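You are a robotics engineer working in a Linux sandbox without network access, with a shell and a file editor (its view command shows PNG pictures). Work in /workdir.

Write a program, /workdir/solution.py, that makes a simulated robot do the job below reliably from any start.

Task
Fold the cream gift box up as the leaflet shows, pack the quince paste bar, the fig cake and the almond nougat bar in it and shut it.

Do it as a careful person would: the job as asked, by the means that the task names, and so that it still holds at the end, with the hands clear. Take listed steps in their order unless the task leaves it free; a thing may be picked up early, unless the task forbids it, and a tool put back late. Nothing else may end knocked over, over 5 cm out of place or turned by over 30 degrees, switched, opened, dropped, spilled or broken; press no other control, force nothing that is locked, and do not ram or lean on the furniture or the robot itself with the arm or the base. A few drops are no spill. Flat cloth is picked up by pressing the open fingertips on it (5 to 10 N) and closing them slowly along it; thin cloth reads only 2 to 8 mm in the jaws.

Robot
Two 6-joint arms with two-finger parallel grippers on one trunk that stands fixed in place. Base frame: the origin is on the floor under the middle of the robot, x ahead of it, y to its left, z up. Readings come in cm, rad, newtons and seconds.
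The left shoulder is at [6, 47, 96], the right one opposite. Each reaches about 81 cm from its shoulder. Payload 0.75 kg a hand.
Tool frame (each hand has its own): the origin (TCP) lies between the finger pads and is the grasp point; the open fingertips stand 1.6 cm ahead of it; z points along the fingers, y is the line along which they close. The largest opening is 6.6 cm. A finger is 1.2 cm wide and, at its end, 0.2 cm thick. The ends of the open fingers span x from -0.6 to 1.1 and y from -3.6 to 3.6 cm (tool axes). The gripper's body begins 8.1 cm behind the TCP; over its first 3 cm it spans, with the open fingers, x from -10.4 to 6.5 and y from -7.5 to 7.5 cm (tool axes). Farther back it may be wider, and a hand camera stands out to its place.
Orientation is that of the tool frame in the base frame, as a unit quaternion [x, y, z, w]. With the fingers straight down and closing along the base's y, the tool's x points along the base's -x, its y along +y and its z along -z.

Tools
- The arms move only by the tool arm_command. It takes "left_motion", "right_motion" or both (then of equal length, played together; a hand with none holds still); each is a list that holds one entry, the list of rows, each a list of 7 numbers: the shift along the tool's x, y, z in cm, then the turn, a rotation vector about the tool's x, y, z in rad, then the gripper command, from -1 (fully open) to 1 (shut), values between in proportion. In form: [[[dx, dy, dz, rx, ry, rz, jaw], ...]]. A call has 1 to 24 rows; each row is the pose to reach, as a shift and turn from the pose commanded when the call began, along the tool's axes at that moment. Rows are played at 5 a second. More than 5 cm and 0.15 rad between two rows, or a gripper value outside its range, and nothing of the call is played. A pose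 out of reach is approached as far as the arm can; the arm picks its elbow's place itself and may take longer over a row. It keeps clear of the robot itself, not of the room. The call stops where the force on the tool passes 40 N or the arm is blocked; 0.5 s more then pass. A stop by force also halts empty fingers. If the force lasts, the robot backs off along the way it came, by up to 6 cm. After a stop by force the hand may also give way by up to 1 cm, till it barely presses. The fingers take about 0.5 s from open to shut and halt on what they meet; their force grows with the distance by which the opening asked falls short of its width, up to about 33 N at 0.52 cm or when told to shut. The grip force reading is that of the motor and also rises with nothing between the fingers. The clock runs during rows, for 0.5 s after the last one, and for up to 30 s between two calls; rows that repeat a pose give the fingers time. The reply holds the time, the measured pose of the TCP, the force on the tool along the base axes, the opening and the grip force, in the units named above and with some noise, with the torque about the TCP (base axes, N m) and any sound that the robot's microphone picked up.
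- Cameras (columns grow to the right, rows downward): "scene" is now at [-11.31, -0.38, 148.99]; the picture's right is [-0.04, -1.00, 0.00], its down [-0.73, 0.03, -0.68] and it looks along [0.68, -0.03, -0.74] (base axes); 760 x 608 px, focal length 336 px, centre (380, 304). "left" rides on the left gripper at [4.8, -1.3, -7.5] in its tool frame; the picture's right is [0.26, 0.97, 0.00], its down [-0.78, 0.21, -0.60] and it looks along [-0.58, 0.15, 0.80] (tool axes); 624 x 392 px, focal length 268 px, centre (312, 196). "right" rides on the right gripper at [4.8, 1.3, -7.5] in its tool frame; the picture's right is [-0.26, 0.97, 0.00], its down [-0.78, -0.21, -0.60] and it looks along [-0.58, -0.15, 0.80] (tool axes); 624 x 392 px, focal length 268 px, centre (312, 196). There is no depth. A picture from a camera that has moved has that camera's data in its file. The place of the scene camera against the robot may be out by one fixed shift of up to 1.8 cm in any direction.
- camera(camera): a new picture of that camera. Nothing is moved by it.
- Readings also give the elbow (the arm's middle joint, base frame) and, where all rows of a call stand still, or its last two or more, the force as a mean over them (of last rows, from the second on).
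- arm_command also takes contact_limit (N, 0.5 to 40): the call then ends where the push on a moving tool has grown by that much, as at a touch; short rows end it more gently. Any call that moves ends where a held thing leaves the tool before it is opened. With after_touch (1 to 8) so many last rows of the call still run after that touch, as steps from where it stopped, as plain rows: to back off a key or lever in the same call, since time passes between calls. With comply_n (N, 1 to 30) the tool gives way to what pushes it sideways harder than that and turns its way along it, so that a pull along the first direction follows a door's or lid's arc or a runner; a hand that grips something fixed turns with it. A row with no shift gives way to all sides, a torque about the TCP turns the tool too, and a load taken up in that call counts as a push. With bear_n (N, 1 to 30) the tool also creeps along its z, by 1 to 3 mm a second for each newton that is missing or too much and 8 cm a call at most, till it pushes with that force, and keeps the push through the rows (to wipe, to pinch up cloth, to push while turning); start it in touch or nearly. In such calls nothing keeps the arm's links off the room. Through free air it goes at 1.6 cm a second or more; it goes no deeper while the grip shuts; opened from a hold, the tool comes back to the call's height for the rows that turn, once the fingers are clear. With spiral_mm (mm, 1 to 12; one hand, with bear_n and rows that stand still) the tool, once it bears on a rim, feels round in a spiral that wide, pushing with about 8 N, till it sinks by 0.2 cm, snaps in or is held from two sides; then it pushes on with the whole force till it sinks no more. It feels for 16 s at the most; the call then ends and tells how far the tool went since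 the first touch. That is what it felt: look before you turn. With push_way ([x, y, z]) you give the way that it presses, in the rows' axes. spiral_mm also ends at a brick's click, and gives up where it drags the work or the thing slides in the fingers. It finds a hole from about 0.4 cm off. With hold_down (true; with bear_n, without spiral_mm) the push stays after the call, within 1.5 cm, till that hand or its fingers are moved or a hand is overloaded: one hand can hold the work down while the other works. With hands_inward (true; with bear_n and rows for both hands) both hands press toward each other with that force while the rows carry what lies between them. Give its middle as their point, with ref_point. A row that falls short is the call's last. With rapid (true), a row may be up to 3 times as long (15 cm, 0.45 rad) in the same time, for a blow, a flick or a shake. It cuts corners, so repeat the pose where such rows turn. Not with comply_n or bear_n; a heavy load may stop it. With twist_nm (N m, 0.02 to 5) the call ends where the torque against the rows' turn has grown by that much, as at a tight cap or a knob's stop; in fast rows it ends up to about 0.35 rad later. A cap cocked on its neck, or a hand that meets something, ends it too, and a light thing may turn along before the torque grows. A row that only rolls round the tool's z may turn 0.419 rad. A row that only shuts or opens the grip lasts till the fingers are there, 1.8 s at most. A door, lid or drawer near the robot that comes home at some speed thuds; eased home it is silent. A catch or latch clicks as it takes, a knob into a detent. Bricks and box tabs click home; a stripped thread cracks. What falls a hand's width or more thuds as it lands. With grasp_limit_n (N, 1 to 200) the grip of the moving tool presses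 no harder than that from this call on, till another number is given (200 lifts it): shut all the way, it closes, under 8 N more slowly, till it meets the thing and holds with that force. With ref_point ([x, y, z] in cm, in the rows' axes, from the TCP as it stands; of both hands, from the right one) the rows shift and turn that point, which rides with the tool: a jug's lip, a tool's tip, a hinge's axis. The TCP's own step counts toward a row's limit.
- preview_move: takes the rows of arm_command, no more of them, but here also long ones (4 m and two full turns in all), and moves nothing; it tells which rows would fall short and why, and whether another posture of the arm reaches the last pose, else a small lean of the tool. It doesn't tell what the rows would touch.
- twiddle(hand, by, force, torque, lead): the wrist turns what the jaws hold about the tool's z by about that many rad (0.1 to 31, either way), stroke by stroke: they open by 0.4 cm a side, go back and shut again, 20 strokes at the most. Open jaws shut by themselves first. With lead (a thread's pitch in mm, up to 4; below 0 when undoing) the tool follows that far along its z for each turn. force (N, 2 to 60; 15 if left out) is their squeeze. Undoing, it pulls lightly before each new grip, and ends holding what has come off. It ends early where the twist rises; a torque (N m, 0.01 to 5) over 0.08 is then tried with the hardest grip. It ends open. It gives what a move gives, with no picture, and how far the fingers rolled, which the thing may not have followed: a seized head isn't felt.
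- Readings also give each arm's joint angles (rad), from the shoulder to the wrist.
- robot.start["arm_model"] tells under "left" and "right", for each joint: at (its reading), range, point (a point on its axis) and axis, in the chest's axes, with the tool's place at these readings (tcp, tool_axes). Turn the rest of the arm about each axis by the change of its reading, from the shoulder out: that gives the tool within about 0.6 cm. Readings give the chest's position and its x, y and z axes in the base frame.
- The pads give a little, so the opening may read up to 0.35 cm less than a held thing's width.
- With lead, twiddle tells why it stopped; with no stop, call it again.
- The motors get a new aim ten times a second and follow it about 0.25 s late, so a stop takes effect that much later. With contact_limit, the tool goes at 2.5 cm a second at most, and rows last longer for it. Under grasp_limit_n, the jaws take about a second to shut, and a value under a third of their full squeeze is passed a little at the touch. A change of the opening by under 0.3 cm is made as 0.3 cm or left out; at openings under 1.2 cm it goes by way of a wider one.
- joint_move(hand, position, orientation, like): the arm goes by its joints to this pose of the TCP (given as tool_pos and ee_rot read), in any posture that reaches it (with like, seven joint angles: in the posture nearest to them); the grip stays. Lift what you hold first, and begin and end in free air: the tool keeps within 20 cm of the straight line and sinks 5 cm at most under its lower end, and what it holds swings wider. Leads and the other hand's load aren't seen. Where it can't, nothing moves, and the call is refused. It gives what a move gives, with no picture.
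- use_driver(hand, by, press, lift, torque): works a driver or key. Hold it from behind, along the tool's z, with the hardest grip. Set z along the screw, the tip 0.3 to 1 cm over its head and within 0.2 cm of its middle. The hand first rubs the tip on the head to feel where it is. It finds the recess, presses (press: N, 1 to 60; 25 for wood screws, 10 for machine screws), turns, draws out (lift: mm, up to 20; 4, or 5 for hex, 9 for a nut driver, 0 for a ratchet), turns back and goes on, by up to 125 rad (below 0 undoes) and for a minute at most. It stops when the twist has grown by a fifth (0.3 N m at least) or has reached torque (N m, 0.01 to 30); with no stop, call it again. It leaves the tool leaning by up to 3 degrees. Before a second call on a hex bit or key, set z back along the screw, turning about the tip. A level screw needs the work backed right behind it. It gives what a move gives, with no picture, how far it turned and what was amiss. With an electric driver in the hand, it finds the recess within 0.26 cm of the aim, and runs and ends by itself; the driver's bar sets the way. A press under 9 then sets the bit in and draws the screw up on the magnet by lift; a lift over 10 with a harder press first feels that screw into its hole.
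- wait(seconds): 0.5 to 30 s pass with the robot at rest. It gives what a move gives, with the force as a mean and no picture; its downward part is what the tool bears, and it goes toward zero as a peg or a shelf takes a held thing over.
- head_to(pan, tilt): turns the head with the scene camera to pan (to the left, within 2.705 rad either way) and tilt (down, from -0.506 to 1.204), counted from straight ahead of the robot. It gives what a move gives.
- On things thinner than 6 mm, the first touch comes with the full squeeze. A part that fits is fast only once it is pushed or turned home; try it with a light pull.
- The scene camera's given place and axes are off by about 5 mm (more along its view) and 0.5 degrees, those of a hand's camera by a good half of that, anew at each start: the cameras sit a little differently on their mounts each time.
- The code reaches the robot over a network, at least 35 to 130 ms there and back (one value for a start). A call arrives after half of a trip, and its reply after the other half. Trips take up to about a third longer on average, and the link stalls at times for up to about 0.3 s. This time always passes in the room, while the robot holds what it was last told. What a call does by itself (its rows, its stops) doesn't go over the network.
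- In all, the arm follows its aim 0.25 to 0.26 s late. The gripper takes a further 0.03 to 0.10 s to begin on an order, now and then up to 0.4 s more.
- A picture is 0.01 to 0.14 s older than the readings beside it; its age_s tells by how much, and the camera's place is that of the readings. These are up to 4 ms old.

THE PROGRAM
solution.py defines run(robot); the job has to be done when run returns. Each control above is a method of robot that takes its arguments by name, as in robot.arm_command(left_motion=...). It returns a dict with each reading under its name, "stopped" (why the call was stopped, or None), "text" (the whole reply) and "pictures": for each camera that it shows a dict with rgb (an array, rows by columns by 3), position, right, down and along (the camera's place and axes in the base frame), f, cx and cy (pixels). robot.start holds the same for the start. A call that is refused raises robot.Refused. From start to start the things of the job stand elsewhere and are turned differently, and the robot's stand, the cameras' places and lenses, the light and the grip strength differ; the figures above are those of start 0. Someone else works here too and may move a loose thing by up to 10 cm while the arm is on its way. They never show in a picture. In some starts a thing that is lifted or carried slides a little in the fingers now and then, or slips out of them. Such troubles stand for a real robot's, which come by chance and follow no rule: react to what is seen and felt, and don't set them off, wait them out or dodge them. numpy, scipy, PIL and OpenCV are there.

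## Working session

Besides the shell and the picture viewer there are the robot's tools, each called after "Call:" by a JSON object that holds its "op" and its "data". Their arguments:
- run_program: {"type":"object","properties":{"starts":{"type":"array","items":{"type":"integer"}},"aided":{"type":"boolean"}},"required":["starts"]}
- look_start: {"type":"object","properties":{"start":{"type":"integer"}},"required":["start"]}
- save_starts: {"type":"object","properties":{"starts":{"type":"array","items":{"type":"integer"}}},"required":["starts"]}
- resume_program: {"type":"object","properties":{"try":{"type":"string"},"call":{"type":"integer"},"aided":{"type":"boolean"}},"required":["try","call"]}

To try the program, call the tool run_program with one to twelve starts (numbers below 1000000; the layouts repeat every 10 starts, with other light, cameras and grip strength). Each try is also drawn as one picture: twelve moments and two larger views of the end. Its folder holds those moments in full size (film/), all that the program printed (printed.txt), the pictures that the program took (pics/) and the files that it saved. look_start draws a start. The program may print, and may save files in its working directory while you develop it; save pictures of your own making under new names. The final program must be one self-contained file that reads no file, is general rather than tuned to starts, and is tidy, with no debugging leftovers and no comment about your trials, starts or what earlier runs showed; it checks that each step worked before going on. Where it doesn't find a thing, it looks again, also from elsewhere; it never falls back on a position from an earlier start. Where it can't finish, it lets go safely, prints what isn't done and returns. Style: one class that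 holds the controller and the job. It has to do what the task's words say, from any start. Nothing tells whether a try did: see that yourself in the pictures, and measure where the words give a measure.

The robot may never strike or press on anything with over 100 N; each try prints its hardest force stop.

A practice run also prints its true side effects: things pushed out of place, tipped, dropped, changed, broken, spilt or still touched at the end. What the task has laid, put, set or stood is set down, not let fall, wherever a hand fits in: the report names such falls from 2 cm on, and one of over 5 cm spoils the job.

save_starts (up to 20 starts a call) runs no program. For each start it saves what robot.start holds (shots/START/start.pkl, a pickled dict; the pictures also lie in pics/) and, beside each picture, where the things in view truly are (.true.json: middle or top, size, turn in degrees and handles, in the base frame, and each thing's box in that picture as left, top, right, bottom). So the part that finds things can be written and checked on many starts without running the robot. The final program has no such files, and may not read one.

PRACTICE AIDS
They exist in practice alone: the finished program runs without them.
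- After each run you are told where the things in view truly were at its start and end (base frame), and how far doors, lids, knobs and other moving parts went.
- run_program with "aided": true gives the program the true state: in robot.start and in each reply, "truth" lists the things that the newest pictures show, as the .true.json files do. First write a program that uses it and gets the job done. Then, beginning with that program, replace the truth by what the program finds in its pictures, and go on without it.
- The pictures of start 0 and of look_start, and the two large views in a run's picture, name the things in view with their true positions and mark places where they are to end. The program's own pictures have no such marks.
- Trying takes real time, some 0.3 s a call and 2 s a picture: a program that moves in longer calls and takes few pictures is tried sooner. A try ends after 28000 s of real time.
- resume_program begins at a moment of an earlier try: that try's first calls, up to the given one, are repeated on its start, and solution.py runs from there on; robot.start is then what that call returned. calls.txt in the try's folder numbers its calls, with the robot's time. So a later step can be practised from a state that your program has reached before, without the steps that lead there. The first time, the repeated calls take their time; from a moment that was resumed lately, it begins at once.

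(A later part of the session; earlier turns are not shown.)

```bash
cd /workdir && ls && wc -l src/*.py && cat src/a_head.py
```

```text
dev
pics
runs
shots
solution.py
src
start0
v
  348 src/a_head.py
  406 src/b_core.py
  348 src/c_fold.py
  126 src/d_pack.py
  123 src/e_shut.py
   47 src/f_job.py
   97 src/z_dev.py
 1495 total
"""Folds a roll-end gift box from its flat blank, packs three sweets in it and shuts it.

Lengths are in cm, angles in degrees (joint angles in rad), forces in N. The box frame has its
origin on the table under the middle of the box's floor, u to the right, v to the lid, z up.
"""
import itertools

import cv2
import numpy as np
from scipy.ndimage import gaussian_filter, map_coordinates
from scipy.optimize import least_squares
from scipy.spatial.transform import Rotation

HANDS = {"left": -1, "right": 1}
OTHER = {"left": "right", "right": "left"}
UP = np.array([0.0, 0.0, 1.0])


class Failure(Exception):
    """A step of the job could not be done."""


class OutOfReach(Failure):
    """An arm cannot take the pose asked of it."""


def unit(v):
    return np.asarray(v, float) / np.linalg.norm(v)


def wrap(angle, period=360.0):
    return (angle + period / 2) % period - period / 2


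def cosd(angle):
    return np.cos(np.radians(angle))


def sind(angle):
    return np.sin(np.radians(angle))


def rx(angle):
    c, s = cosd(angle), sind(angle)
    return np.array([[1, 0, 0], [0, c, -s], [0, s, c]])


def ry(angle):
    c, s = cosd(angle), sind(angle)
    return np.array([[c, 0, s], [0, 1, 0], [-s, 0, c]])


def rz(angle):
    c, s = cosd(angle), sind(angle)
    return np.array([[c, -s, 0], [s, c, 0], [0, 0, 1]])


def from_rotvec(v):
    return cv2.Rodrigues(np.array(v, float))[0]


def to_rotvec(matrix):
    return Rotation.from_matrix(matrix).as_rotvec()


# ---------------------------------------------------------------------------------------- arms

SHOULDER = np.array([6.0, -47.0, 96.0])
MIRROR = np.diag([1.0, -1.0, 1.0])
FINGERS_DOWN = np.diag([-1.0, 1.0, -1.0])
FLANGE = np.array([[0.0, 0, 1], [0, 1, 0], [-1, 0, 0]])
TIP = np.array([0.36, 0.0, 1.6])  # midway between the fingertips, in the tool frame
OPEN = 6.6
HAND_CORNERS = np.array([(x, y, z) for x, reach, z in ((-10.4, 2.3, -9.5), (-2.8, 7.5, -8.1), (2.5, 7.5, -8.1), (6.5, 2.4, -7.2))
                         for y in (-reach, reach)])
STAND = (19.5, 83.0)  # front and top of the platform that carries the arms
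JOINT_LAG = np.array([0.002, 0.0135, 0.007, 0.003, 0.003, 0.003])  # friction over stiffness
JOINT_SAG = np.array([0.0, 0.013, -0.006, 0.0, 0.005, 0.0])
JOINT_STIFFNESS = np.array([85.0, 280.0, 270.0, 45.0, 100.0, 15.0])  # N m / rad


def lean(azimuth, elevation, roll=0.0):
    """Tool axes with the wrist in this direction from the fingertips; at roll 0 the jaws are level."""
    return rz(azimuth + 180) @ ry(elevation - 90) @ FINGERS_DOWN @ rz(roll)


def forward(hand, q):
    """Fingertip point and tool axes at these joint angles."""
    a = np.degrees(q)
    upper = rz(a[0]) @ ry(a[1])
    fore = upper @ ry(a[2] - 90)
    axes = fore @ rx(a[3]) @ ry(a[4]) @ rx(a[5]) @ FLANGE
    tip = SHOULDER + upper @ [6, 0, 30] + fore @ [30, 0, 0] + axes @ (TIP + [0, 0, 20])
    return (MIRROR @ tip, MIRROR @ axes @ MIRROR) if hand == "left" else (tip, axes)


def inverse(hand, tip, axes):
    """Joint angles for this fingertip point and these tool axes."""
    if hand == "left":
        tip, axes = MIRROR @ tip, MIRROR @ axes @ MIRROR
    wrist = tip - axes @ (TIP + [0, 0, 20]) - SHOULDER
    upper, fore, crook = np.hypot(6, 30), 30.0, np.arctan2(6, 30)
    if np.linalg.norm(wrist) > 59.9:
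        raise OutOfReach(f"the {hand} arm is too short")
    bend = np.arccos((wrist @ wrist - upper ** 2 - fore ** 2) / (2 * upper * fore))
    waist = np.arctan2(wrist[1], wrist[0])
    shoulder = (np.arctan2(np.hypot(*wrist[:2]), wrist[2]) - crook
                - np.arctan2(fore * np.sin(bend), upper + fore * np.cos(bend)))
    local = (rz(np.degrees(waist)) @ ry(np.degrees(shoulder + bend + crook) - 90)).T @ axes
    pitch = np.arccos(np.clip(local[0, 2], -1, 1))
    twist = np.arctan2(local[1, 2], -local[2, 2])
    jaws = (rx(np.degrees(twist)) @ ry(np.degrees(pitch))).T @ local[:, 1]
    roll = np.arctan2(jaws[2], jaws[1])
    if shoulder > 1.17 or not 0.1 < pitch < 2.12 or max(abs(twist), abs(roll)) > 2.95:
        raise OutOfReach(f"a joint of the {hand} arm is at its limit: {np.round([shoulder, twist, pitch, roll], 2)}")
    return np.array([waist, shoulder, bend + crook, twist, pitch, roll])


def levers(hand, q):
    """For each joint, how the fingertip point moves per radian."""
    tip = forward(hand, q)[0]
    return np.array([forward(hand, q + 1e-5 * e)[0] - tip for e in np.eye(6)]) / 1e-5


# ----------------------------------------------------------------------------------------- box

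CARD = 0.3
HALF_DEPTH = 5.75
LID_HINGE = np.array([0.0, 5.8, 5.43])
FRONT = np.array([0.0, -1.0, 0.0])


def both_halves(points):
    return points + [(-u, v) for u, v in points[::-1]]


def make_panels():
    """Each panel's parent, a point on its crease, the way outward from it, and its flat outline."""
    panels = {
        "floor": (None, (0, 0), (1, 0), both_halves([(10.33, -5.75), (10.33, 5.75)])),
        "front": ("floor", (0, -5.75), (0, -1), both_halves([(9.98, -11.05), (9.98, -5.75)])),
        "back": ("floor", (0, 5.75), (0, 1), both_halves([(9.98, 5.75), (9.98, 11.03)])),
        "lid": ("back", (0, 11.03), (0, 1), both_halves([(9.2, 11.03), (9.2, 22.2)])),
        "tuck": ("lid", (0, 22.2), (0, 1), both_halves([(8.85, 22.2), (8.85, 25.2), (8.3, 26.4), (7.0, 26.95)])),
    }
    ear = [(9.98, 5.95), (15.0, 5.95), (15.5, 6.2), (15.5, 9.3), (12.8, 10.7), (9.98, 10.95)]
    for hand, side in HANDS.items():
        for name, parent, outline in (
                ("front ear", "front", [(u, -v) for u, v in ear]),
                ("back ear", "back", ear),
                ("outer", "floor", [(10.33, -5.75), (15.64, -5.75), (15.64, 5.75), (10.33, 5.75)]),
                ("top", f"{hand} outer", [(15.64, -5.6), (16.3, -5.6), (16.3, 5.6), (15.64, 5.6)]),
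                ("inner", f"{hand} top", [(16.3, -5.45), (21.6, -5.3), (21.6, 5.3), (16.3, 5.45)]),
                ("wing", "lid", [(9.2, 11.1), (11.2, 12.2), (13.0, 14.6), (13.8, 17.2), (13.8, 20.3), (9.2, 21.6)])):
            panels[f"{hand} {name}"] = (parent, (side * outline[0][0], 0), (side, 0),
                                        [(side * u, v) for u, v in outline])
    return {name: (parent, np.array([*point, CARD / 2]), np.array([*way, 0.0]),
                   np.array([(u, v, CARD / 2) for u, v in outline]))
            for name, (parent, point, way, outline) in panels.items()}


PANELS = make_panels()


def panel_frames(folds):
    """For each panel, the turn and shift that take its flat points to where these folds put them."""
    frames = {None: (np.eye(3), np.zeros(3))}
    for name, (parent, point, way, _) in PANELS.items():
        turn, shift = frames[parent]
        fold = from_rotvec(np.array([way[1], -way[0], 0]) * np.radians(folds.get(name, 0.0)))
        frames[name] = (turn @ fold, shift + turn @ (point - fold @ point))
    return frames


def rim_samples(outline, spacing=0.4):
    """Points along a convex outline, with the edge's direction and its outward normal at each."""
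    rows = []
    for a, b in zip(outline, np.roll(outline, -1, 0)):
        count = int(np.linalg.norm(b - a) / spacing)
        normal = np.cross(unit(b - a), UP)
        normal *= np.sign(normal @ (a - outline.mean(0)))
        rows += [(a + (b - a) * (k + 0.5) / count, unit(b - a), normal) for k in range(count)]
    return np.array(rows)


RIMS = {name: rim_samples(panel[3]) for name, panel in PANELS.items()}
RIM_OWNER = np.concatenate([np.full(len(rim), k) for k, rim in enumerate(RIMS.values())])
RIM = np.concatenate(list(RIMS.values()))


def folded(folds, points, owners):
    """Flat points of the blank, each on the panel with that number, after folding."""
    frames = panel_frames(folds)
    turns = np.array([frames[name][0] for name in PANELS])
    shifts = np.array([frames[name][1] for name in PANELS])
    return np.einsum("nij,nj->ni", turns[owners], points) + shifts[owners]


# ------------------------------------------------------------------------------------ pictures

# outlines of the two fingertips as the right hand's camera sees them, in the tool frame
FINGER_OUTLINES = np.array([[(0.6, 4.15, 1.62), (0.88, 3.3, 1.62), (-0.16, 3.3, 1.62), (-1.21, 3.68, 1.62)],
                            [(0.6, -4.37, 1.62), (0.88, -3.3, 1.62), (-0.16, -3.3, 1.62), (-1.3, -4.04, 1.62)]])


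def project(view, pose, points):
    """Pixels of these points for a camera at this pose (position, axes); nan behind the camera."""
    d = (points - pose[0]) @ pose[1]
    depth = np.where(d[..., 2:] > 1.0, d[..., 2:], np.nan)
    return view["centre"] + view["f"] * d[..., :2] / depth


def on_plane(view, pose, pixels, height):
    """The points at this height that these pixels show; far away for pixels above the horizon."""
    rays = (pixels - view["centre"]) / view["f"] @ pose[1][:, :2].T + pose[1][:, 2]
    return pose[0] + rays * (height - pose[0][2]) / np.minimum(rays[..., 2:], -1e-3)


def sample(image, pixels):
    pixels = np.nan_to_num(pixels, nan=-9.0)
    return map_coordinates(image, [pixels[..., 1], pixels[..., 0]], order=1, cval=0.0)


def silhouette(view, pose, folds):
    """Mask of the pixels that the card covers."""
    mask = np.zeros(view["blue"].shape, np.uint8)
    frames = panel_frames(folds)
    for name, panel in PANELS.items():
        turn, shift = frames[name]
        corners = np.concatenate([panel[3] + CARD / 2 * UP, panel[3] - CARD / 2 * UP]) @ turn.T + shift
        pixels = project(view, pose, corners)
        if np.isfinite(pixels).all():
            cv2.fillConvexPoly(mask, cv2.convexHull(np.int32(pixels * 16)), 1, shift=4)
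    return mask


def match_rim(view, pose, folds, reach):
    """Finds the card's edge against the table within reach pixels of where it is expected.

    Returns the flat points that were found, their panels, their pixels and the edge's normals.
    """
    def seen(points):
        return project(view, pose, folded(folds, points, RIM_OWNER))

    middle = seen(RIM[:, 0])
    normal = (seen(RIM[:, 0] + 0.05 * RIM[:, 1]) - middle)[:, ::-1] * [1, -1]
    normal /= np.linalg.norm(normal, axis=1, keepdims=True) + 1e-9
    normal *= np.sign(((seen(RIM[:, 0] + 0.05 * RIM[:, 2]) - middle) * normal).sum(1))[:, None]
    face = np.sign(((seen(RIM[:, 0] + 0.05 * UP) - middle) * normal).sum(1))
    points = RIM[:, 0] + np.nan_to_num(face)[:, None] * CARD / 2 * UP
    pixels = seen(points)
    covered = silhouette(view, pose, folds).astype(np.float32)
    keep = np.isfinite(pixels + normal).all(1)
    keep &= (sample(covered, pixels + 2 * normal) < 0.3) & (sample(covered, pixels + 4 * normal) < 0.3)
    points, owners, pixels, normal = points[keep], RIM_OWNER[keep], pixels[keep], normal[keep]

    steps = np.arange(-reach - 3, reach + 3.1, 0.5)
    line = pixels[:, None] + normal[:, None] * steps[:, None]
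    blue, card, wood = (sample(view[key], line) for key in ("blue", "card", "wood"))
    drop = (blue[:, 4:-8] - blue[:, 8:-4]) * (card[:, :-12] > 0.5) * (wood[:, 12:] > 0.5)
    best = np.argmax(drop * np.exp(-0.5 * (steps[6:-6] / reach) ** 2), 1).clip(1, drop.shape[1] - 2)
    before, peak, after = (drop[np.arange(len(best)), best + k] for k in (-1, 0, 1))
    offset = steps[6:-6][best] + 0.5 * np.clip(0.5 * (before - after) / np.minimum(before - 2 * peak + after, -1e-3), -1, 1)
    good = peak > 14
    return points[good], owners[good], (pixels + normal * offset[:, None])[good], normal[good]


def align(views, state, spread, reaches):
    """Fits the parameters x so that the card's outline lies on its edges in all the views.

    state(x) gives the cameras' poses in the box frame and the folds; spread is how far each
    parameter may well be from zero. Returns x, its covariance and the number of edge points that fit.
    """
    x = np.zeros(len(spread))
    prior = np.diag(1 / np.square(spread))
    information, fitting = prior, 0
    for reach in reaches:
        poses, folds = state(x)
        matches = [match_rim(view, pose, folds, reach) for view, pose in zip(views, poses)]

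        def errors(y):
            poses, folds = state(y)
            return np.nan_to_num(np.concatenate([
                ((project(view, pose, folded(folds, points, owners)) - pixels) * normal).sum(1)
                for view, pose, (points, owners, pixels, normal) in zip(views, poses, matches)]))

        error = errors(x)
        slopes = np.column_stack([(errors(x + 1e-3 * s * e) - error) / (1e-3 * s)
                                  for s, e in zip(spread, np.eye(len(x)))])
        for _ in range(5):
            weight = 0.2 / ((0.2 * reach) ** 2 + error ** 2)
            information = slopes.T @ (slopes * weight[:, None]) + prior
            step = -np.linalg.solve(information, slopes.T @ (weight * error) + prior @ x)
            x, error = x + step, error + slopes @ step
        fitting = int((abs(error) < 1.0).sum())
    return x, np.linalg.inv(information), fitting


def find_finger(view, pixels):
    """How far a fingertip's outline lies in the picture from these pixels."""
    points, normals = [], []
    for a, b in zip(pixels, pixels[1:]):
        normal = unit((b - a)[::-1] * [1, -1])
        normals += [normal * np.sign(normal @ (a - pixels.mean(0)))] * 12
        points += list(a + (b - a) * np.linspace(0.1, 0.9, 12)[:, None])
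    points, normals = np.array(points), np.array(normals)
    shift = np.zeros(2)
    for span, step in ((24, 1.0), (1.2, 0.15)):
        grid = shift + np.array(list(itertools.product(np.arange(-span, span + 0.01, step), repeat=2)))
        inside, outside = (sample(view["red"], grid[:, None] + points + k * normals) for k in (-1, 1))
        dark = sample(view["red"], grid[:, None] + points - 4 * normals) < 70
        shift = grid[np.argmax((np.sqrt((outside - inside).clip(0)) * dark).sum(1))]
    return shift


# ------------------------------------------------------------------------------------- packets

WRAPPERS = {"quince paste bar": (0.585, 0.304, 0.111), "fig cake": (0.385, 0.23, 0.385),
            "almond nougat bar": (0.308, 0.452, 0.24)}  # shares of red, green and blue
PACKET = np.array([7.8, 4.2, 2.1])


def match_packet(view, pose, name, middle, span, cell, yaws):
    """Looks for a packet's top, a white label in a frame of its wrapper's colour, within span of this point.

    Returns how well it fits, and the x, y and yaw at which it fits best.
    """
    half, reach = int(6 / cell), int((span + 6) / cell)
    x, y = np.mgrid[-reach:reach + 1, -reach:reach + 1] * cell
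    pixels = project(view, pose, middle + np.dstack([x, y, 0 * x]))
    rgb = np.dstack([sample(view[key], pixels) for key in ("red", "green", "blue")])
    light = rgb.sum(2)
    wrapper, white = (np.clip(1.6 - np.linalg.norm(rgb / (light[..., None] + 1) - colour, axis=2) / 0.06, 0, 1)
                      for colour in (WRAPPERS[name], 1 / 3))
    layers = np.float32(np.dstack([wrapper, white * np.clip(light / 200 - 0.7, 0, 1)]))
    x, y = np.mgrid[-half:half + 1, -half:half + 1] * cell
    best = (0.0, None)
    for yaw in yaws:
        along, across = abs(x * cosd(yaw) + y * sind(yaw)), abs(y * cosd(yaw) - x * sind(yaw))
        top, label = (np.clip(np.minimum(part * PACKET[0] - along, part * PACKET[1] - across) / cell + 0.5, 0, 1)
                      for part in (0.5, 0.35))
        round_it = np.maximum(along - PACKET[0] / 2, across - PACKET[1] / 2) > 1.4
        frame, label, round_it = (mask / mask.sum() for mask in (top - label, label, round_it))
        shape = np.float32(np.dstack([frame + 0.2 * label - round_it, 0.8 * label - 0.6 * frame - 0.2 * round_it]))
        _, score, _, (column, row) = cv2.minMaxLoc(cv2.matchTemplate(layers, shape, cv2.TM_CCORR))
        if score > best[0]:
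            best = (score, np.array([*(middle[:2] + (np.array([row, column]) + half - reach) * cell), yaw]))
    return best
```

```bash
cd /workdir && cat src/b_core.py
```

```text
def to_table(view, pose, height, key, cell=0.5):
    """A layer of the view as a map of the plane at this height: rows along x, columns along y."""
    x, y = np.meshgrid(np.arange(*MAP_X, cell), np.arange(*MAP_Y, cell), indexing="ij")
    return sample(view[key], project(view, pose, np.stack([x, y, np.full_like(x, height)], -1)))


MAP_X, MAP_Y = (-10.0, 95.0), (-70.0, 70.0)
WORK_YAW = -90.0  # the lid points away from the robot
PRESS_POINTS = [np.array([side * u, v, CARD]) for side in (-1, 1) for u, v in (
    (19, 0), (13, 0), (12.7, -8.3), (12.7, 8.3), (11.3, 18), (6, 24.5), (7, -8.4), (7, 13), (7, 0))]
BLANK_MIDDLE = np.array([0.0, 6.0, 0.0])
HOLD_FORCE = 17.0
WORK_X = 37.5  # where the middle of the box stands while it is folded up
SLOTS = (-5.4, 0.0, 5.4)  # u of the packets in the box
ASIDE = np.array([22.0, -3.0, 15.0])  # where a hand is clear of the box, in the box frame


class BoxPacker:
    """Drives both arms and does the job."""

    def __init__(self, robot):
        self.robot = robot
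        self.reading = robot.start
        self.offset = {hand: np.zeros(6) for hand in HANDS}  # true joint angles less the readings
        self.mount_error = {camera: np.zeros(6) for camera in (*HANDS, "scene")}
        self.white = {}
        self.goal, self.aim, self.way, self.push, self.jaw = {}, {}, {}, {}, {}
        for hand in HANDS:
            self.resync(hand)
            self.jaw[hand] = self.width(hand)
        self.sightings, self.fingertips, self.stations = [], [], []
        self.origin, self.yaw, self.folds = np.zeros(3), 0.0, {}
        self.clicks, self.latched = 0, set()

    # ------------------------------------------------------------------------------------ motion

    def joints(self, hand):
        return np.array(self.reading[f"{hand}_joint angles"])[[0, 1, 3, 4, 5, 6]]

    def width(self, hand):
        return self.reading[f"{hand}_gripper_width"]

    def where(self, hand):
        return forward(hand, self.joints(hand) + self.offset[hand])

    def resync(self, hand):
        """Takes the arm's measured posture as its commanded one, as the robot does after a stop."""
        self.goal[hand] = self.joints(hand) + self.offset[hand]
        self.aim[hand] = self.joints(hand) - JOINT_SAG
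        self.way[hand], self.push[hand] = np.zeros(6), np.zeros(3)

    def rows(self, hand, waypoints, step):
        """Straight lines through the waypoints (tip, axes, jaw, push), cut into rows; None keeps a value."""
        last = [*forward(hand, self.goal[hand]), self.jaw[hand], self.push[hand]]
        rows = []
        for waypoint in waypoints:
            tip, axes, jaw, push = [old if new is None else np.asarray(new, float)
                                    for old, new in itertools.zip_longest(last, waypoint)]
            turn = to_rotvec(last[1].T @ axes)
            count = int(np.ceil(max(1, np.linalg.norm(tip - last[0]) / step - 1e-6, np.linalg.norm(turn) / 0.11,
                                    np.linalg.norm(push - last[3]) / 5)))
            for part in np.arange(1, count + 1) / count:
                q = inverse(hand, last[0] + part * (tip - last[0]), last[1] @ from_rotvec(part * turn))
                rows.append((q, last[2] + part * (jaw - last[2]), last[3] + part * (push - last[3])))
            last = [tip, axes, jaw, push]
        return rows

    def joint_rows(self, hand, tip, axes, jaw):
        """Rows for a straight flight in which the wrist's joints turn evenly, so that it cannot flip."""
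        start, end = self.goal[hand], inverse(hand, tip, axes)
        first = last = forward(hand, start)
        rows, q = [], start
        for part in np.linspace(0, 1, 300)[1:-1]:
            q = q + (end - start) / 299
            q[:3] += np.linalg.solve(levers(hand, q)[:3].T, first[0] + part * (tip - first[0]) - forward(hand, q)[0])
            pose = forward(hand, q)
            if np.linalg.norm(pose[0] - last[0]) > 3.0 or np.linalg.norm(to_rotvec(last[1].T @ pose[1])) > 0.1:
                rows.append((q, jaw, np.zeros(3)))
                last = pose
        return rows + [(end, jaw, np.zeros(3))]

    def play(self, paths, hold=0, settle=False, **options):
        """Plays rows on one arm or both, leading each joint by its friction; False after a stop."""
        length = max(map(len, paths.values())) + hold
        for first in range(0, length, 24):
            motions = {}
            for hand, path in paths.items():
                tip0, axes0 = forward(hand, self.aim[hand])
                motion = []
                for k in range(first, min(first + 24, length)):
                    q, jaw, push = path[min(k, len(path) - 1)]
                    self.way[hand] = np.clip(self.way[hand] + (q - self.goal[hand]) / 0.002, -1, 1)
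                    self.aim[hand] = (q - self.offset[hand] - JOINT_SAG + JOINT_LAG * self.way[hand]
                                      + levers(hand, q) @ push / 100 / JOINT_STIFFNESS)
                    self.goal[hand], self.jaw[hand], self.push[hand] = q, float(jaw), push
                    tip, axes = forward(hand, self.aim[hand])
                    shift = axes0.T @ (tip - axes @ TIP - tip0) + TIP
                    motion.append(np.r_[shift, to_rotvec(axes0.T @ axes), np.clip(1 - 2 * jaw / OPEN, -1, 1)].tolist())
                motions[f"{hand}_motion"] = [motion]
            self.reading = self.robot.arm_command(**motions, **options)
            self.clicks += self.reading["text"].partition("heard:")[2].count("click")
            if self.reading["stopped"] or "out of reach" in self.reading["text"]:
                for hand in paths:
                    self.resync(hand)
                return False
        if settle:
            for hand in paths:
                error = self.joints(hand) + self.offset[hand] - self.goal[hand]
                self.aim[hand] = self.aim[hand] + 0.7 * error * (abs(self.way[hand]) > 0.99)
        return True

    def move(self, hand, *waypoints, step=3.0, **options):
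        return self.play({hand: self.rows(hand, waypoints, step)}, **options)

    def move_both(self, waypoints, step=3.0, **options):
        """Moves the hands together, so that they pass each of their waypoints at the same time."""
        return self.play({hand: self.rows(hand, points, step) for hand, points in waypoints.items()}, **options)

    def fly(self, targets):
        """Takes hands through free air to (tip, axes, jaw)."""
        paths = {}
        for hand, target in targets.items():
            try:
                paths[hand] = self.rows(hand, [target], 3.5)
                if abs(np.diff([self.goal[hand]] + [row[0] for row in paths[hand]], axis=0)).max() > 0.3:
                    raise OutOfReach("the wrist would flip")
            except OutOfReach:
                paths[hand] = self.joint_rows(hand, *target[:3])
        if not self.play(paths, hold=1, settle=True):
            raise Failure("an arm was stopped on its way")

    def at(self, point):
        return self.origin + rz(self.yaw) @ point

    def pose(self, hand, point, axes, jaw=0.0, finger=(0, 0, 0), push=(0, 0, 0)):
        """A waypoint from values in the box frame, given as for the right hand and mirrored for the left.

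        The point is midway between the fingertips, or on the one that lies more in the direction finger.
        """
        flip = rz(self.yaw) @ np.diag([HANDS[hand], 1.0, 1.0])
        tip = point - axes[:, 1] * np.sign(axes[:, 1] @ finger) * jaw / 2
        return self.origin + flip @ tip, flip @ axes @ np.diag([1.0, HANDS[hand], 1.0]), jaw, flip @ push

    def room_pose(self, hand, point, azimuth, elevation, roll=0.0):
        """The same from values in the base frame, with the height counted from the table."""
        flip = MIRROR if hand == "left" else np.eye(3)
        return flip @ point + self.origin[2] * UP, flip @ lean(azimuth, elevation, roll) @ flip

    def park(self):
        self.fly({hand: (*self.room_pose(hand, (27, -41, 99 - self.origin[2]), -160, 85), OPEN) for hand in HANDS})

    # ------------------------------------------------------------------------------------ seeing

    def take(self, camera):
        """A new picture, white-balanced and split into the layers that the searches use."""
        picture = self.robot.camera(camera=camera)["pictures"][camera]
        rgb = gaussian_filter(picture["rgb"].astype(np.float32), (0.7, 0.7, 0))
        bright = (rgb[..., 0] > 150) & (rgb[..., 2] > 0.64 * rgb[..., 0])
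        if camera not in self.white and bright.sum() > 3000:
            self.white[camera] = np.median(rgb[bright], 0)
        red, green, blue = np.moveaxis(rgb * 205 / self.white.get(camera, np.array([210, 200, 180])), -1, 0)
        axes = Rotation.from_matrix(np.column_stack([picture[key] for key in ("right", "down", "along")])).as_matrix()
        view = {"camera": camera, "f": picture["f"], "centre": np.array([picture["cx"], picture["cy"]]) - 0.5,
                "mount": (np.array(picture["position"]), axes), "q": None,
                "red": red, "green": green, "blue": blue,
                "card": np.float32((blue > 0.66 * red) & (red > 78) & (green > 0.8 * red)),
                "wood": np.float32((blue < 0.6 * red) & (red > 40) & (green < 0.88 * red))}
        if camera in HANDS:
            view["q"] = self.joints(camera)
            tip, tool = forward(camera, view["q"])
            view["mount"] = (tool.T @ (view["mount"][0] - tip) + TIP, tool.T @ axes)
        return view

    @staticmethod
    def mounted(view, error):
        return view["mount"][0] + error[:3], view["mount"][1] @ from_rotvec(error[3:])

    def camera_pose(self, view, offset=None, mount_error=None):
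        """Where the camera truly was, in the base frame."""
        camera = view["camera"]
        position, axes = self.mounted(view, (mount_error or self.mount_error)[camera])
        if camera not in HANDS:
            return position, axes
        tip, tool = forward(camera, view["q"] + (offset or self.offset)[camera])
        return tip + tool @ (position - TIP), tool @ axes

    @staticmethod
    def in_box_frame(pose, origin, yaw):
        return rz(-yaw) @ (pose[0] - origin), rz(-yaw) @ pose[1]

    def search_blank(self, view):
        """Looks for the flat blank's shape all over the table, and for the table's height by its size."""
        pose, best = self.camera_pose(view), (0.0, None, None)
        heights = [self.origin[2]] if self.stations else np.arange(66.0, 84.0, 2.0)
        shapes = {}
        for yaw in range(-180, 180, 4):
            shape = np.zeros((65, 65), np.uint8)
            for panel in PANELS.values():
                cv2.fillConvexPoly(shape, np.int32(((panel[3] @ rz(yaw).T)[:, 1::-1] + 32) * 16), 1, shift=4)
            ring = cv2.dilate(shape, np.ones((7, 7), np.uint8)) - shape
            shapes[yaw] = np.float32(shape / shape.sum() - ring / ring.sum())
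        for height in heights:
            signs = np.float32(to_table(view, pose, height, "card", 1.0) - to_table(view, pose, height, "wood", 1.0))
            for yaw, shape in shapes.items():
                _, score, _, (column, row) = cv2.minMaxLoc(cv2.matchTemplate(signs, shape, cv2.TM_CCORR))
                if score > best[0]:
                    best = (score, np.array([MAP_X[0] + row + 32, MAP_Y[0] + column + 32, height]), yaw)
        if best[0] < 0.85:
            return False
        _, self.origin, self.yaw = best
        return self.track([view], reaches=(6, 4, 3, 2), slack=2.0) > 60

    def track(self, views, free=(), reaches=(12, 8, 5, 3, 2), slack=1.0):
        """Refines the box's place and the folds named in free; returns how many edge points agree."""
        cameras = [self.camera_pose(view) for view in views]

        def unpack(x):
            return (self.origin + [x[0], x[1], 0], self.yaw + x[2],
                    {**self.folds, **{name: self.folds.get(name, 0.0) + d for name, d in zip(free, x[3:])}})

        def state(x):
            origin, yaw, folds = unpack(x)
            return [self.in_box_frame(camera, origin, yaw) for camera in cameras], folds

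        x, _, fitting = align(views, state, np.r_[slack, slack, 3 * slack, [6.0] * len(free)], reaches)
        self.origin, self.yaw, self.folds = unpack(x)
        return fitting

    def sight(self, view):
        """Notes where the camera stood against the flat blank, and where it saw the fingertips."""
        position, axes = self.in_box_frame(self.camera_pose(view), self.origin, self.yaw)
        own = view["camera"] in HANDS

        def state(x):
            return [(position + x[:3], from_rotvec(x[3:]) @ axes)], {}

        spread = [1.0] * 3 + [0.06] * 3 if own else [3.0] * 3 + [0.04] * 3
        x, covariance, fitting = align([view], state, np.array(spread),
                                       (35, 25, 15, 8, 5, 3, 2) if own else (6, 4, 3, 2))
        note = {key: view[key] for key in ("camera", "q", "mount", "f", "centre")}
        if fitting > 45:
            noise = np.diag(np.square([0.05] * 3 + [0.002] * 3)) if own else 0.0
            self.sightings.append({**note, "pose": state(x)[0][0], "station": len(self.stations) - 1,
                                   "weight": np.linalg.inv(np.linalg.cholesky(covariance + noise))})
        if own and self.width(view["camera"]) > OPEN - 0.1:
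            for outline in FINGER_OUTLINES * [1, HANDS[view["camera"]], 1]:
                pixels = project(view, view["mount"], outline)
                self.fingertips.append({**note, "point": outline[1:3].mean(0), "pixel": find_finger(view, pixels)
                                        + project(view, view["mount"], outline[1:3].mean(0))})

    def calibrate(self):
        """Fits joint offsets, camera mounts, table height and the blank's places to all the sightings."""
        spread = np.r_[[0.04] * 12, ([0.25] * 3 + [0.005] * 3) * 2, [1.2] * 3 + [0.009] * 3]

        def unpack(x):
            return (dict(zip(HANDS, x[:12].reshape(2, 6))), dict(zip(self.mount_error, x[12:30].reshape(3, 6))),
                    x[30], x[31:].reshape(-1, 3))

        def errors(x):
            offset, mount_error, height, stations = unpack(x)
            rows = [x[:30] / spread]
            for note in self.sightings:
                bx, by, yaw = stations[note["station"]]
                position, axes = self.in_box_frame(self.camera_pose(note, offset, mount_error), [bx, by, height], yaw)
                rows.append(note["weight"] @ np.r_[position - note["pose"][0], to_rotvec(axes @ note["pose"][1].T)])
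            for note in self.fingertips:
                mount = self.mounted(note, mount_error[note["camera"]])
                rows.append((project(note, mount, note["point"]) - note["pixel"]) / 1.5)
            return np.concatenate(rows)

        start = np.r_[np.ravel(list(self.offset.values())), np.ravel(list(self.mount_error.values())),
                      self.origin[2], np.ravel(self.stations)]
        fit = least_squares(errors, start, loss="soft_l1", f_scale=2.0, x_scale="jac", max_nfev=30)
        offset, self.mount_error, height, stations = unpack(fit.x)
        for hand in HANDS:
            self.goal[hand] = self.goal[hand] + offset[hand] - self.offset[hand]
        self.offset, self.stations = offset, list(stations)
        self.origin, self.yaw = np.array([*stations[-1][:2], height]), stations[-1][2]
        return fit

    def find_blank(self):
        """Finds the flat blank in the scene camera, moving the arms out of the way if need be."""
        for attempt in range(3):
            view = self.take("scene")
            if self.search_blank(view):
                return view
            self.fly({hand: (*self.room_pose(hand, (26, -44, 99 + 3 * attempt - self.origin[2]), -170, 85), OPEN) for hand in HANDS})
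        raise Failure("the flat box is not to be seen")

    def survey(self, poses):
        """Takes pictures of the blank from these poses of both hands and calibrates the robot with them."""
        for _ in range(3):
            view = self.find_blank()
            origin, yaw, count = self.origin, self.yaw, len(self.sightings)
            self.stations.append(np.array([*origin[:2], yaw]))
            self.sight(view)
            for pose in poses:
                self.fly({hand: (*self.room_pose(hand, *pose), OPEN) for hand in HANDS})
                for hand in HANDS:
                    self.sight(self.take(hand))
            self.park()
            self.find_blank()
            if np.linalg.norm(self.origin - origin) < 0.3 and abs(wrap(self.yaw - yaw)) < 1.0:
                return self.calibrate()
            del self.sightings[count:], self.stations[-1]
        raise Failure("the box does not lie still")

    def map_table(self, view):
        """Notes the part of the table that is seen to be there, and where the things at its back begin."""
        pose = self.camera_pose(view)
        wood = np.uint8(to_table(view, pose, self.origin[2], "wood", 1.0) > 0.5)
        _, labels, stats, _ = cv2.connectedComponentsWithStats(cv2.morphologyEx(wood, cv2.MORPH_OPEN, np.ones((3, 3))))
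        rows, columns = np.nonzero(labels == 1 + np.argmax(stats[1:, cv2.CC_STAT_AREA]))
        self.table = cv2.convexHull(np.float32(np.c_[rows + MAP_X[0], columns + MAP_Y[0]]))
        blank = silhouette(view, self.in_box_frame(pose, self.origin, self.yaw), self.folds)
        view["other"] = view["card"] * (1 - cv2.dilate(blank, np.ones((7, 7), np.uint8)))
        x = np.arange(*MAP_X, 0.5)
        middle = abs(np.arange(*MAP_Y, 0.5)) < 25
        blocked = (to_table(view, pose, self.origin[2], "other")[:, middle] > 0.5).sum(1) > 16
        self.far = x[np.argmax((blocked & (x > 50)) | (x > 80))]

    # ------------------------------------------------------------------------- moving the blank

    def blank_path(self, middle, turn, count):
        """The blank's origin and yaw while its middle goes straight to this place and it turns so far."""
        start = self.at(BLANK_MIDDLE)
        return [(start + part * (middle - start) - rz(self.yaw + part * turn) @ BLANK_MIDDLE, self.yaw + part * turn)
                for part in np.linspace(0, 1, count)]

    def plan_drag(self, middle, turn):
        """The two points, as far apart as can be, by which the hands can take the blank along that path."""
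        path = self.blank_path(middle, turn, 4)
        farthest = [(origin + RIM[::4, 0] @ rz(yaw).T)[:, 0].max() for origin, yaw in path]
        if max(farthest) > max(self.far - 1.0, farthest[0] + 0.1):
            return None
        tracks = {hand: [] for hand in HANDS}
        for hand, point in itertools.product(HANDS, PRESS_POINTS):
            track = np.array([origin + rz(yaw) @ point for origin, yaw in path])
            try:
                for tip in track:
                    inverse(hand, tip, self.drag_axes(hand))
            except OutOfReach:
                continue
            if all(tip[0] > 28 and cv2.pointPolygonTest(self.table, tuple(map(float, tip[:2])), True) > 1 for tip in track):
                tracks[hand].append((point, track))
        pairs = [(np.linalg.norm(a - b), {"left": a, "right": b})
                 for (a, left), (b, right) in itertools.product(tracks["left"], tracks["right"])
                 if (left - right)[:, 1].min() > 9]
        apart, points = max(pairs, key=lambda pair: pair[0], default=(0, None))
        return points if apart > 22 or abs(turn) < 15 else None

    def drag_axes(self, hand):
        return self.room_pose(hand, (0, 0, 0), -112, 58)[1]

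    def drag(self, points, middle, turn):
        """Presses two fingertips on the blank and slides it over the table."""
        path = self.blank_path(middle, turn, 9)
        tracks = {hand: np.array([origin + rz(yaw) @ point for origin, yaw in path]) + 0.3 * UP
                  for hand, point in points.items()}
        self.fly({hand: (track[0] + 7 * UP, self.drag_axes(hand), 0.0) for hand, track in tracks.items()})
        self.move_both({hand: [(track[0] + 1.5 * UP,)] for hand, track in tracks.items()}, step=1.5, settle=True)
        self.move_both({hand: [(track[0],), (None, None, None, -10 * UP)] for hand, track in tracks.items()}, step=0.5)
        pace = max(np.linalg.norm(np.diff(track, axis=0), axis=1).max() for track in tracks.values())
        paths = {}
        for hand, track in tracks.items():
            fine = np.array([np.interp(np.linspace(0, 8, int(8 * pace) + 4), range(9), c) for c in track.T]).T
            paths[hand] = [(b, None, None, 5 * (b - a) / (np.linalg.norm(b - a) + 0.05) - 10 * UP)
                           for a, b in zip(fine, fine[1:])]
        self.play({hand: [(inverse(hand, tip, self.drag_axes(hand)), 0.0, push) for tip, _, _, push in path]
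                   for hand, path in paths.items()}, hold=1)
        self.move_both({hand: [(self.where(hand)[0], None, None, np.zeros(3)), (self.where(hand)[0] + 7 * UP,)]
                        for hand in HANDS}, step=2.0)
        self.origin, self.yaw = path[-1]

    def place_blank(self):
        """Slides and turns the flat blank to where both arms can work on it, with its lid away from the robot."""
        for _ in range(12):
            self.map_table(self.find_blank())
            goal = np.array([min(self.far - 22.5, 44.0), 0.0, self.origin[2]])
            pivot = np.array([min(self.far - 26.5, 43.0), 0.0, self.origin[2]])
            needed = wrap(WORK_YAW - self.yaw)
            if abs(needed) < 4 and np.linalg.norm(self.at(BLANK_MIDDLE) - goal) < 1.6:
                return
            for limit in (60, 48, 36, 24, 12, 0):
                turn = np.clip(needed, -limit, limit)
                middle = goal if turn == needed else pivot
                points = self.plan_drag(middle, turn)
                if points:
                    self.drag(points, middle, turn)
                    self.park()
                    break
        raise Failure("the flat box could not be brought into place")

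    def prepare(self):
        self.robot.head_to(pan=0.0, tilt=0.95)
        self.park()
        self.survey([((36, -14, 20), -130, 85, 0), ((42, -15, 16), -100, 62, 35), ((33, -13, 17), -130, 60, 80)])
        self.map_table(self.find_blank())
        self.mark("surveyed")
        self.clear_room()
        self.mark("cleared")
        self.place_blank()
        self.survey([((38, -17, 9), -90, 35, 90), ((48, -14, 11), -90, 45, 90), ((36, -11, 11), -110, 65, 0),
                     ((38, -12, 13), -150, 55, 60)])
```

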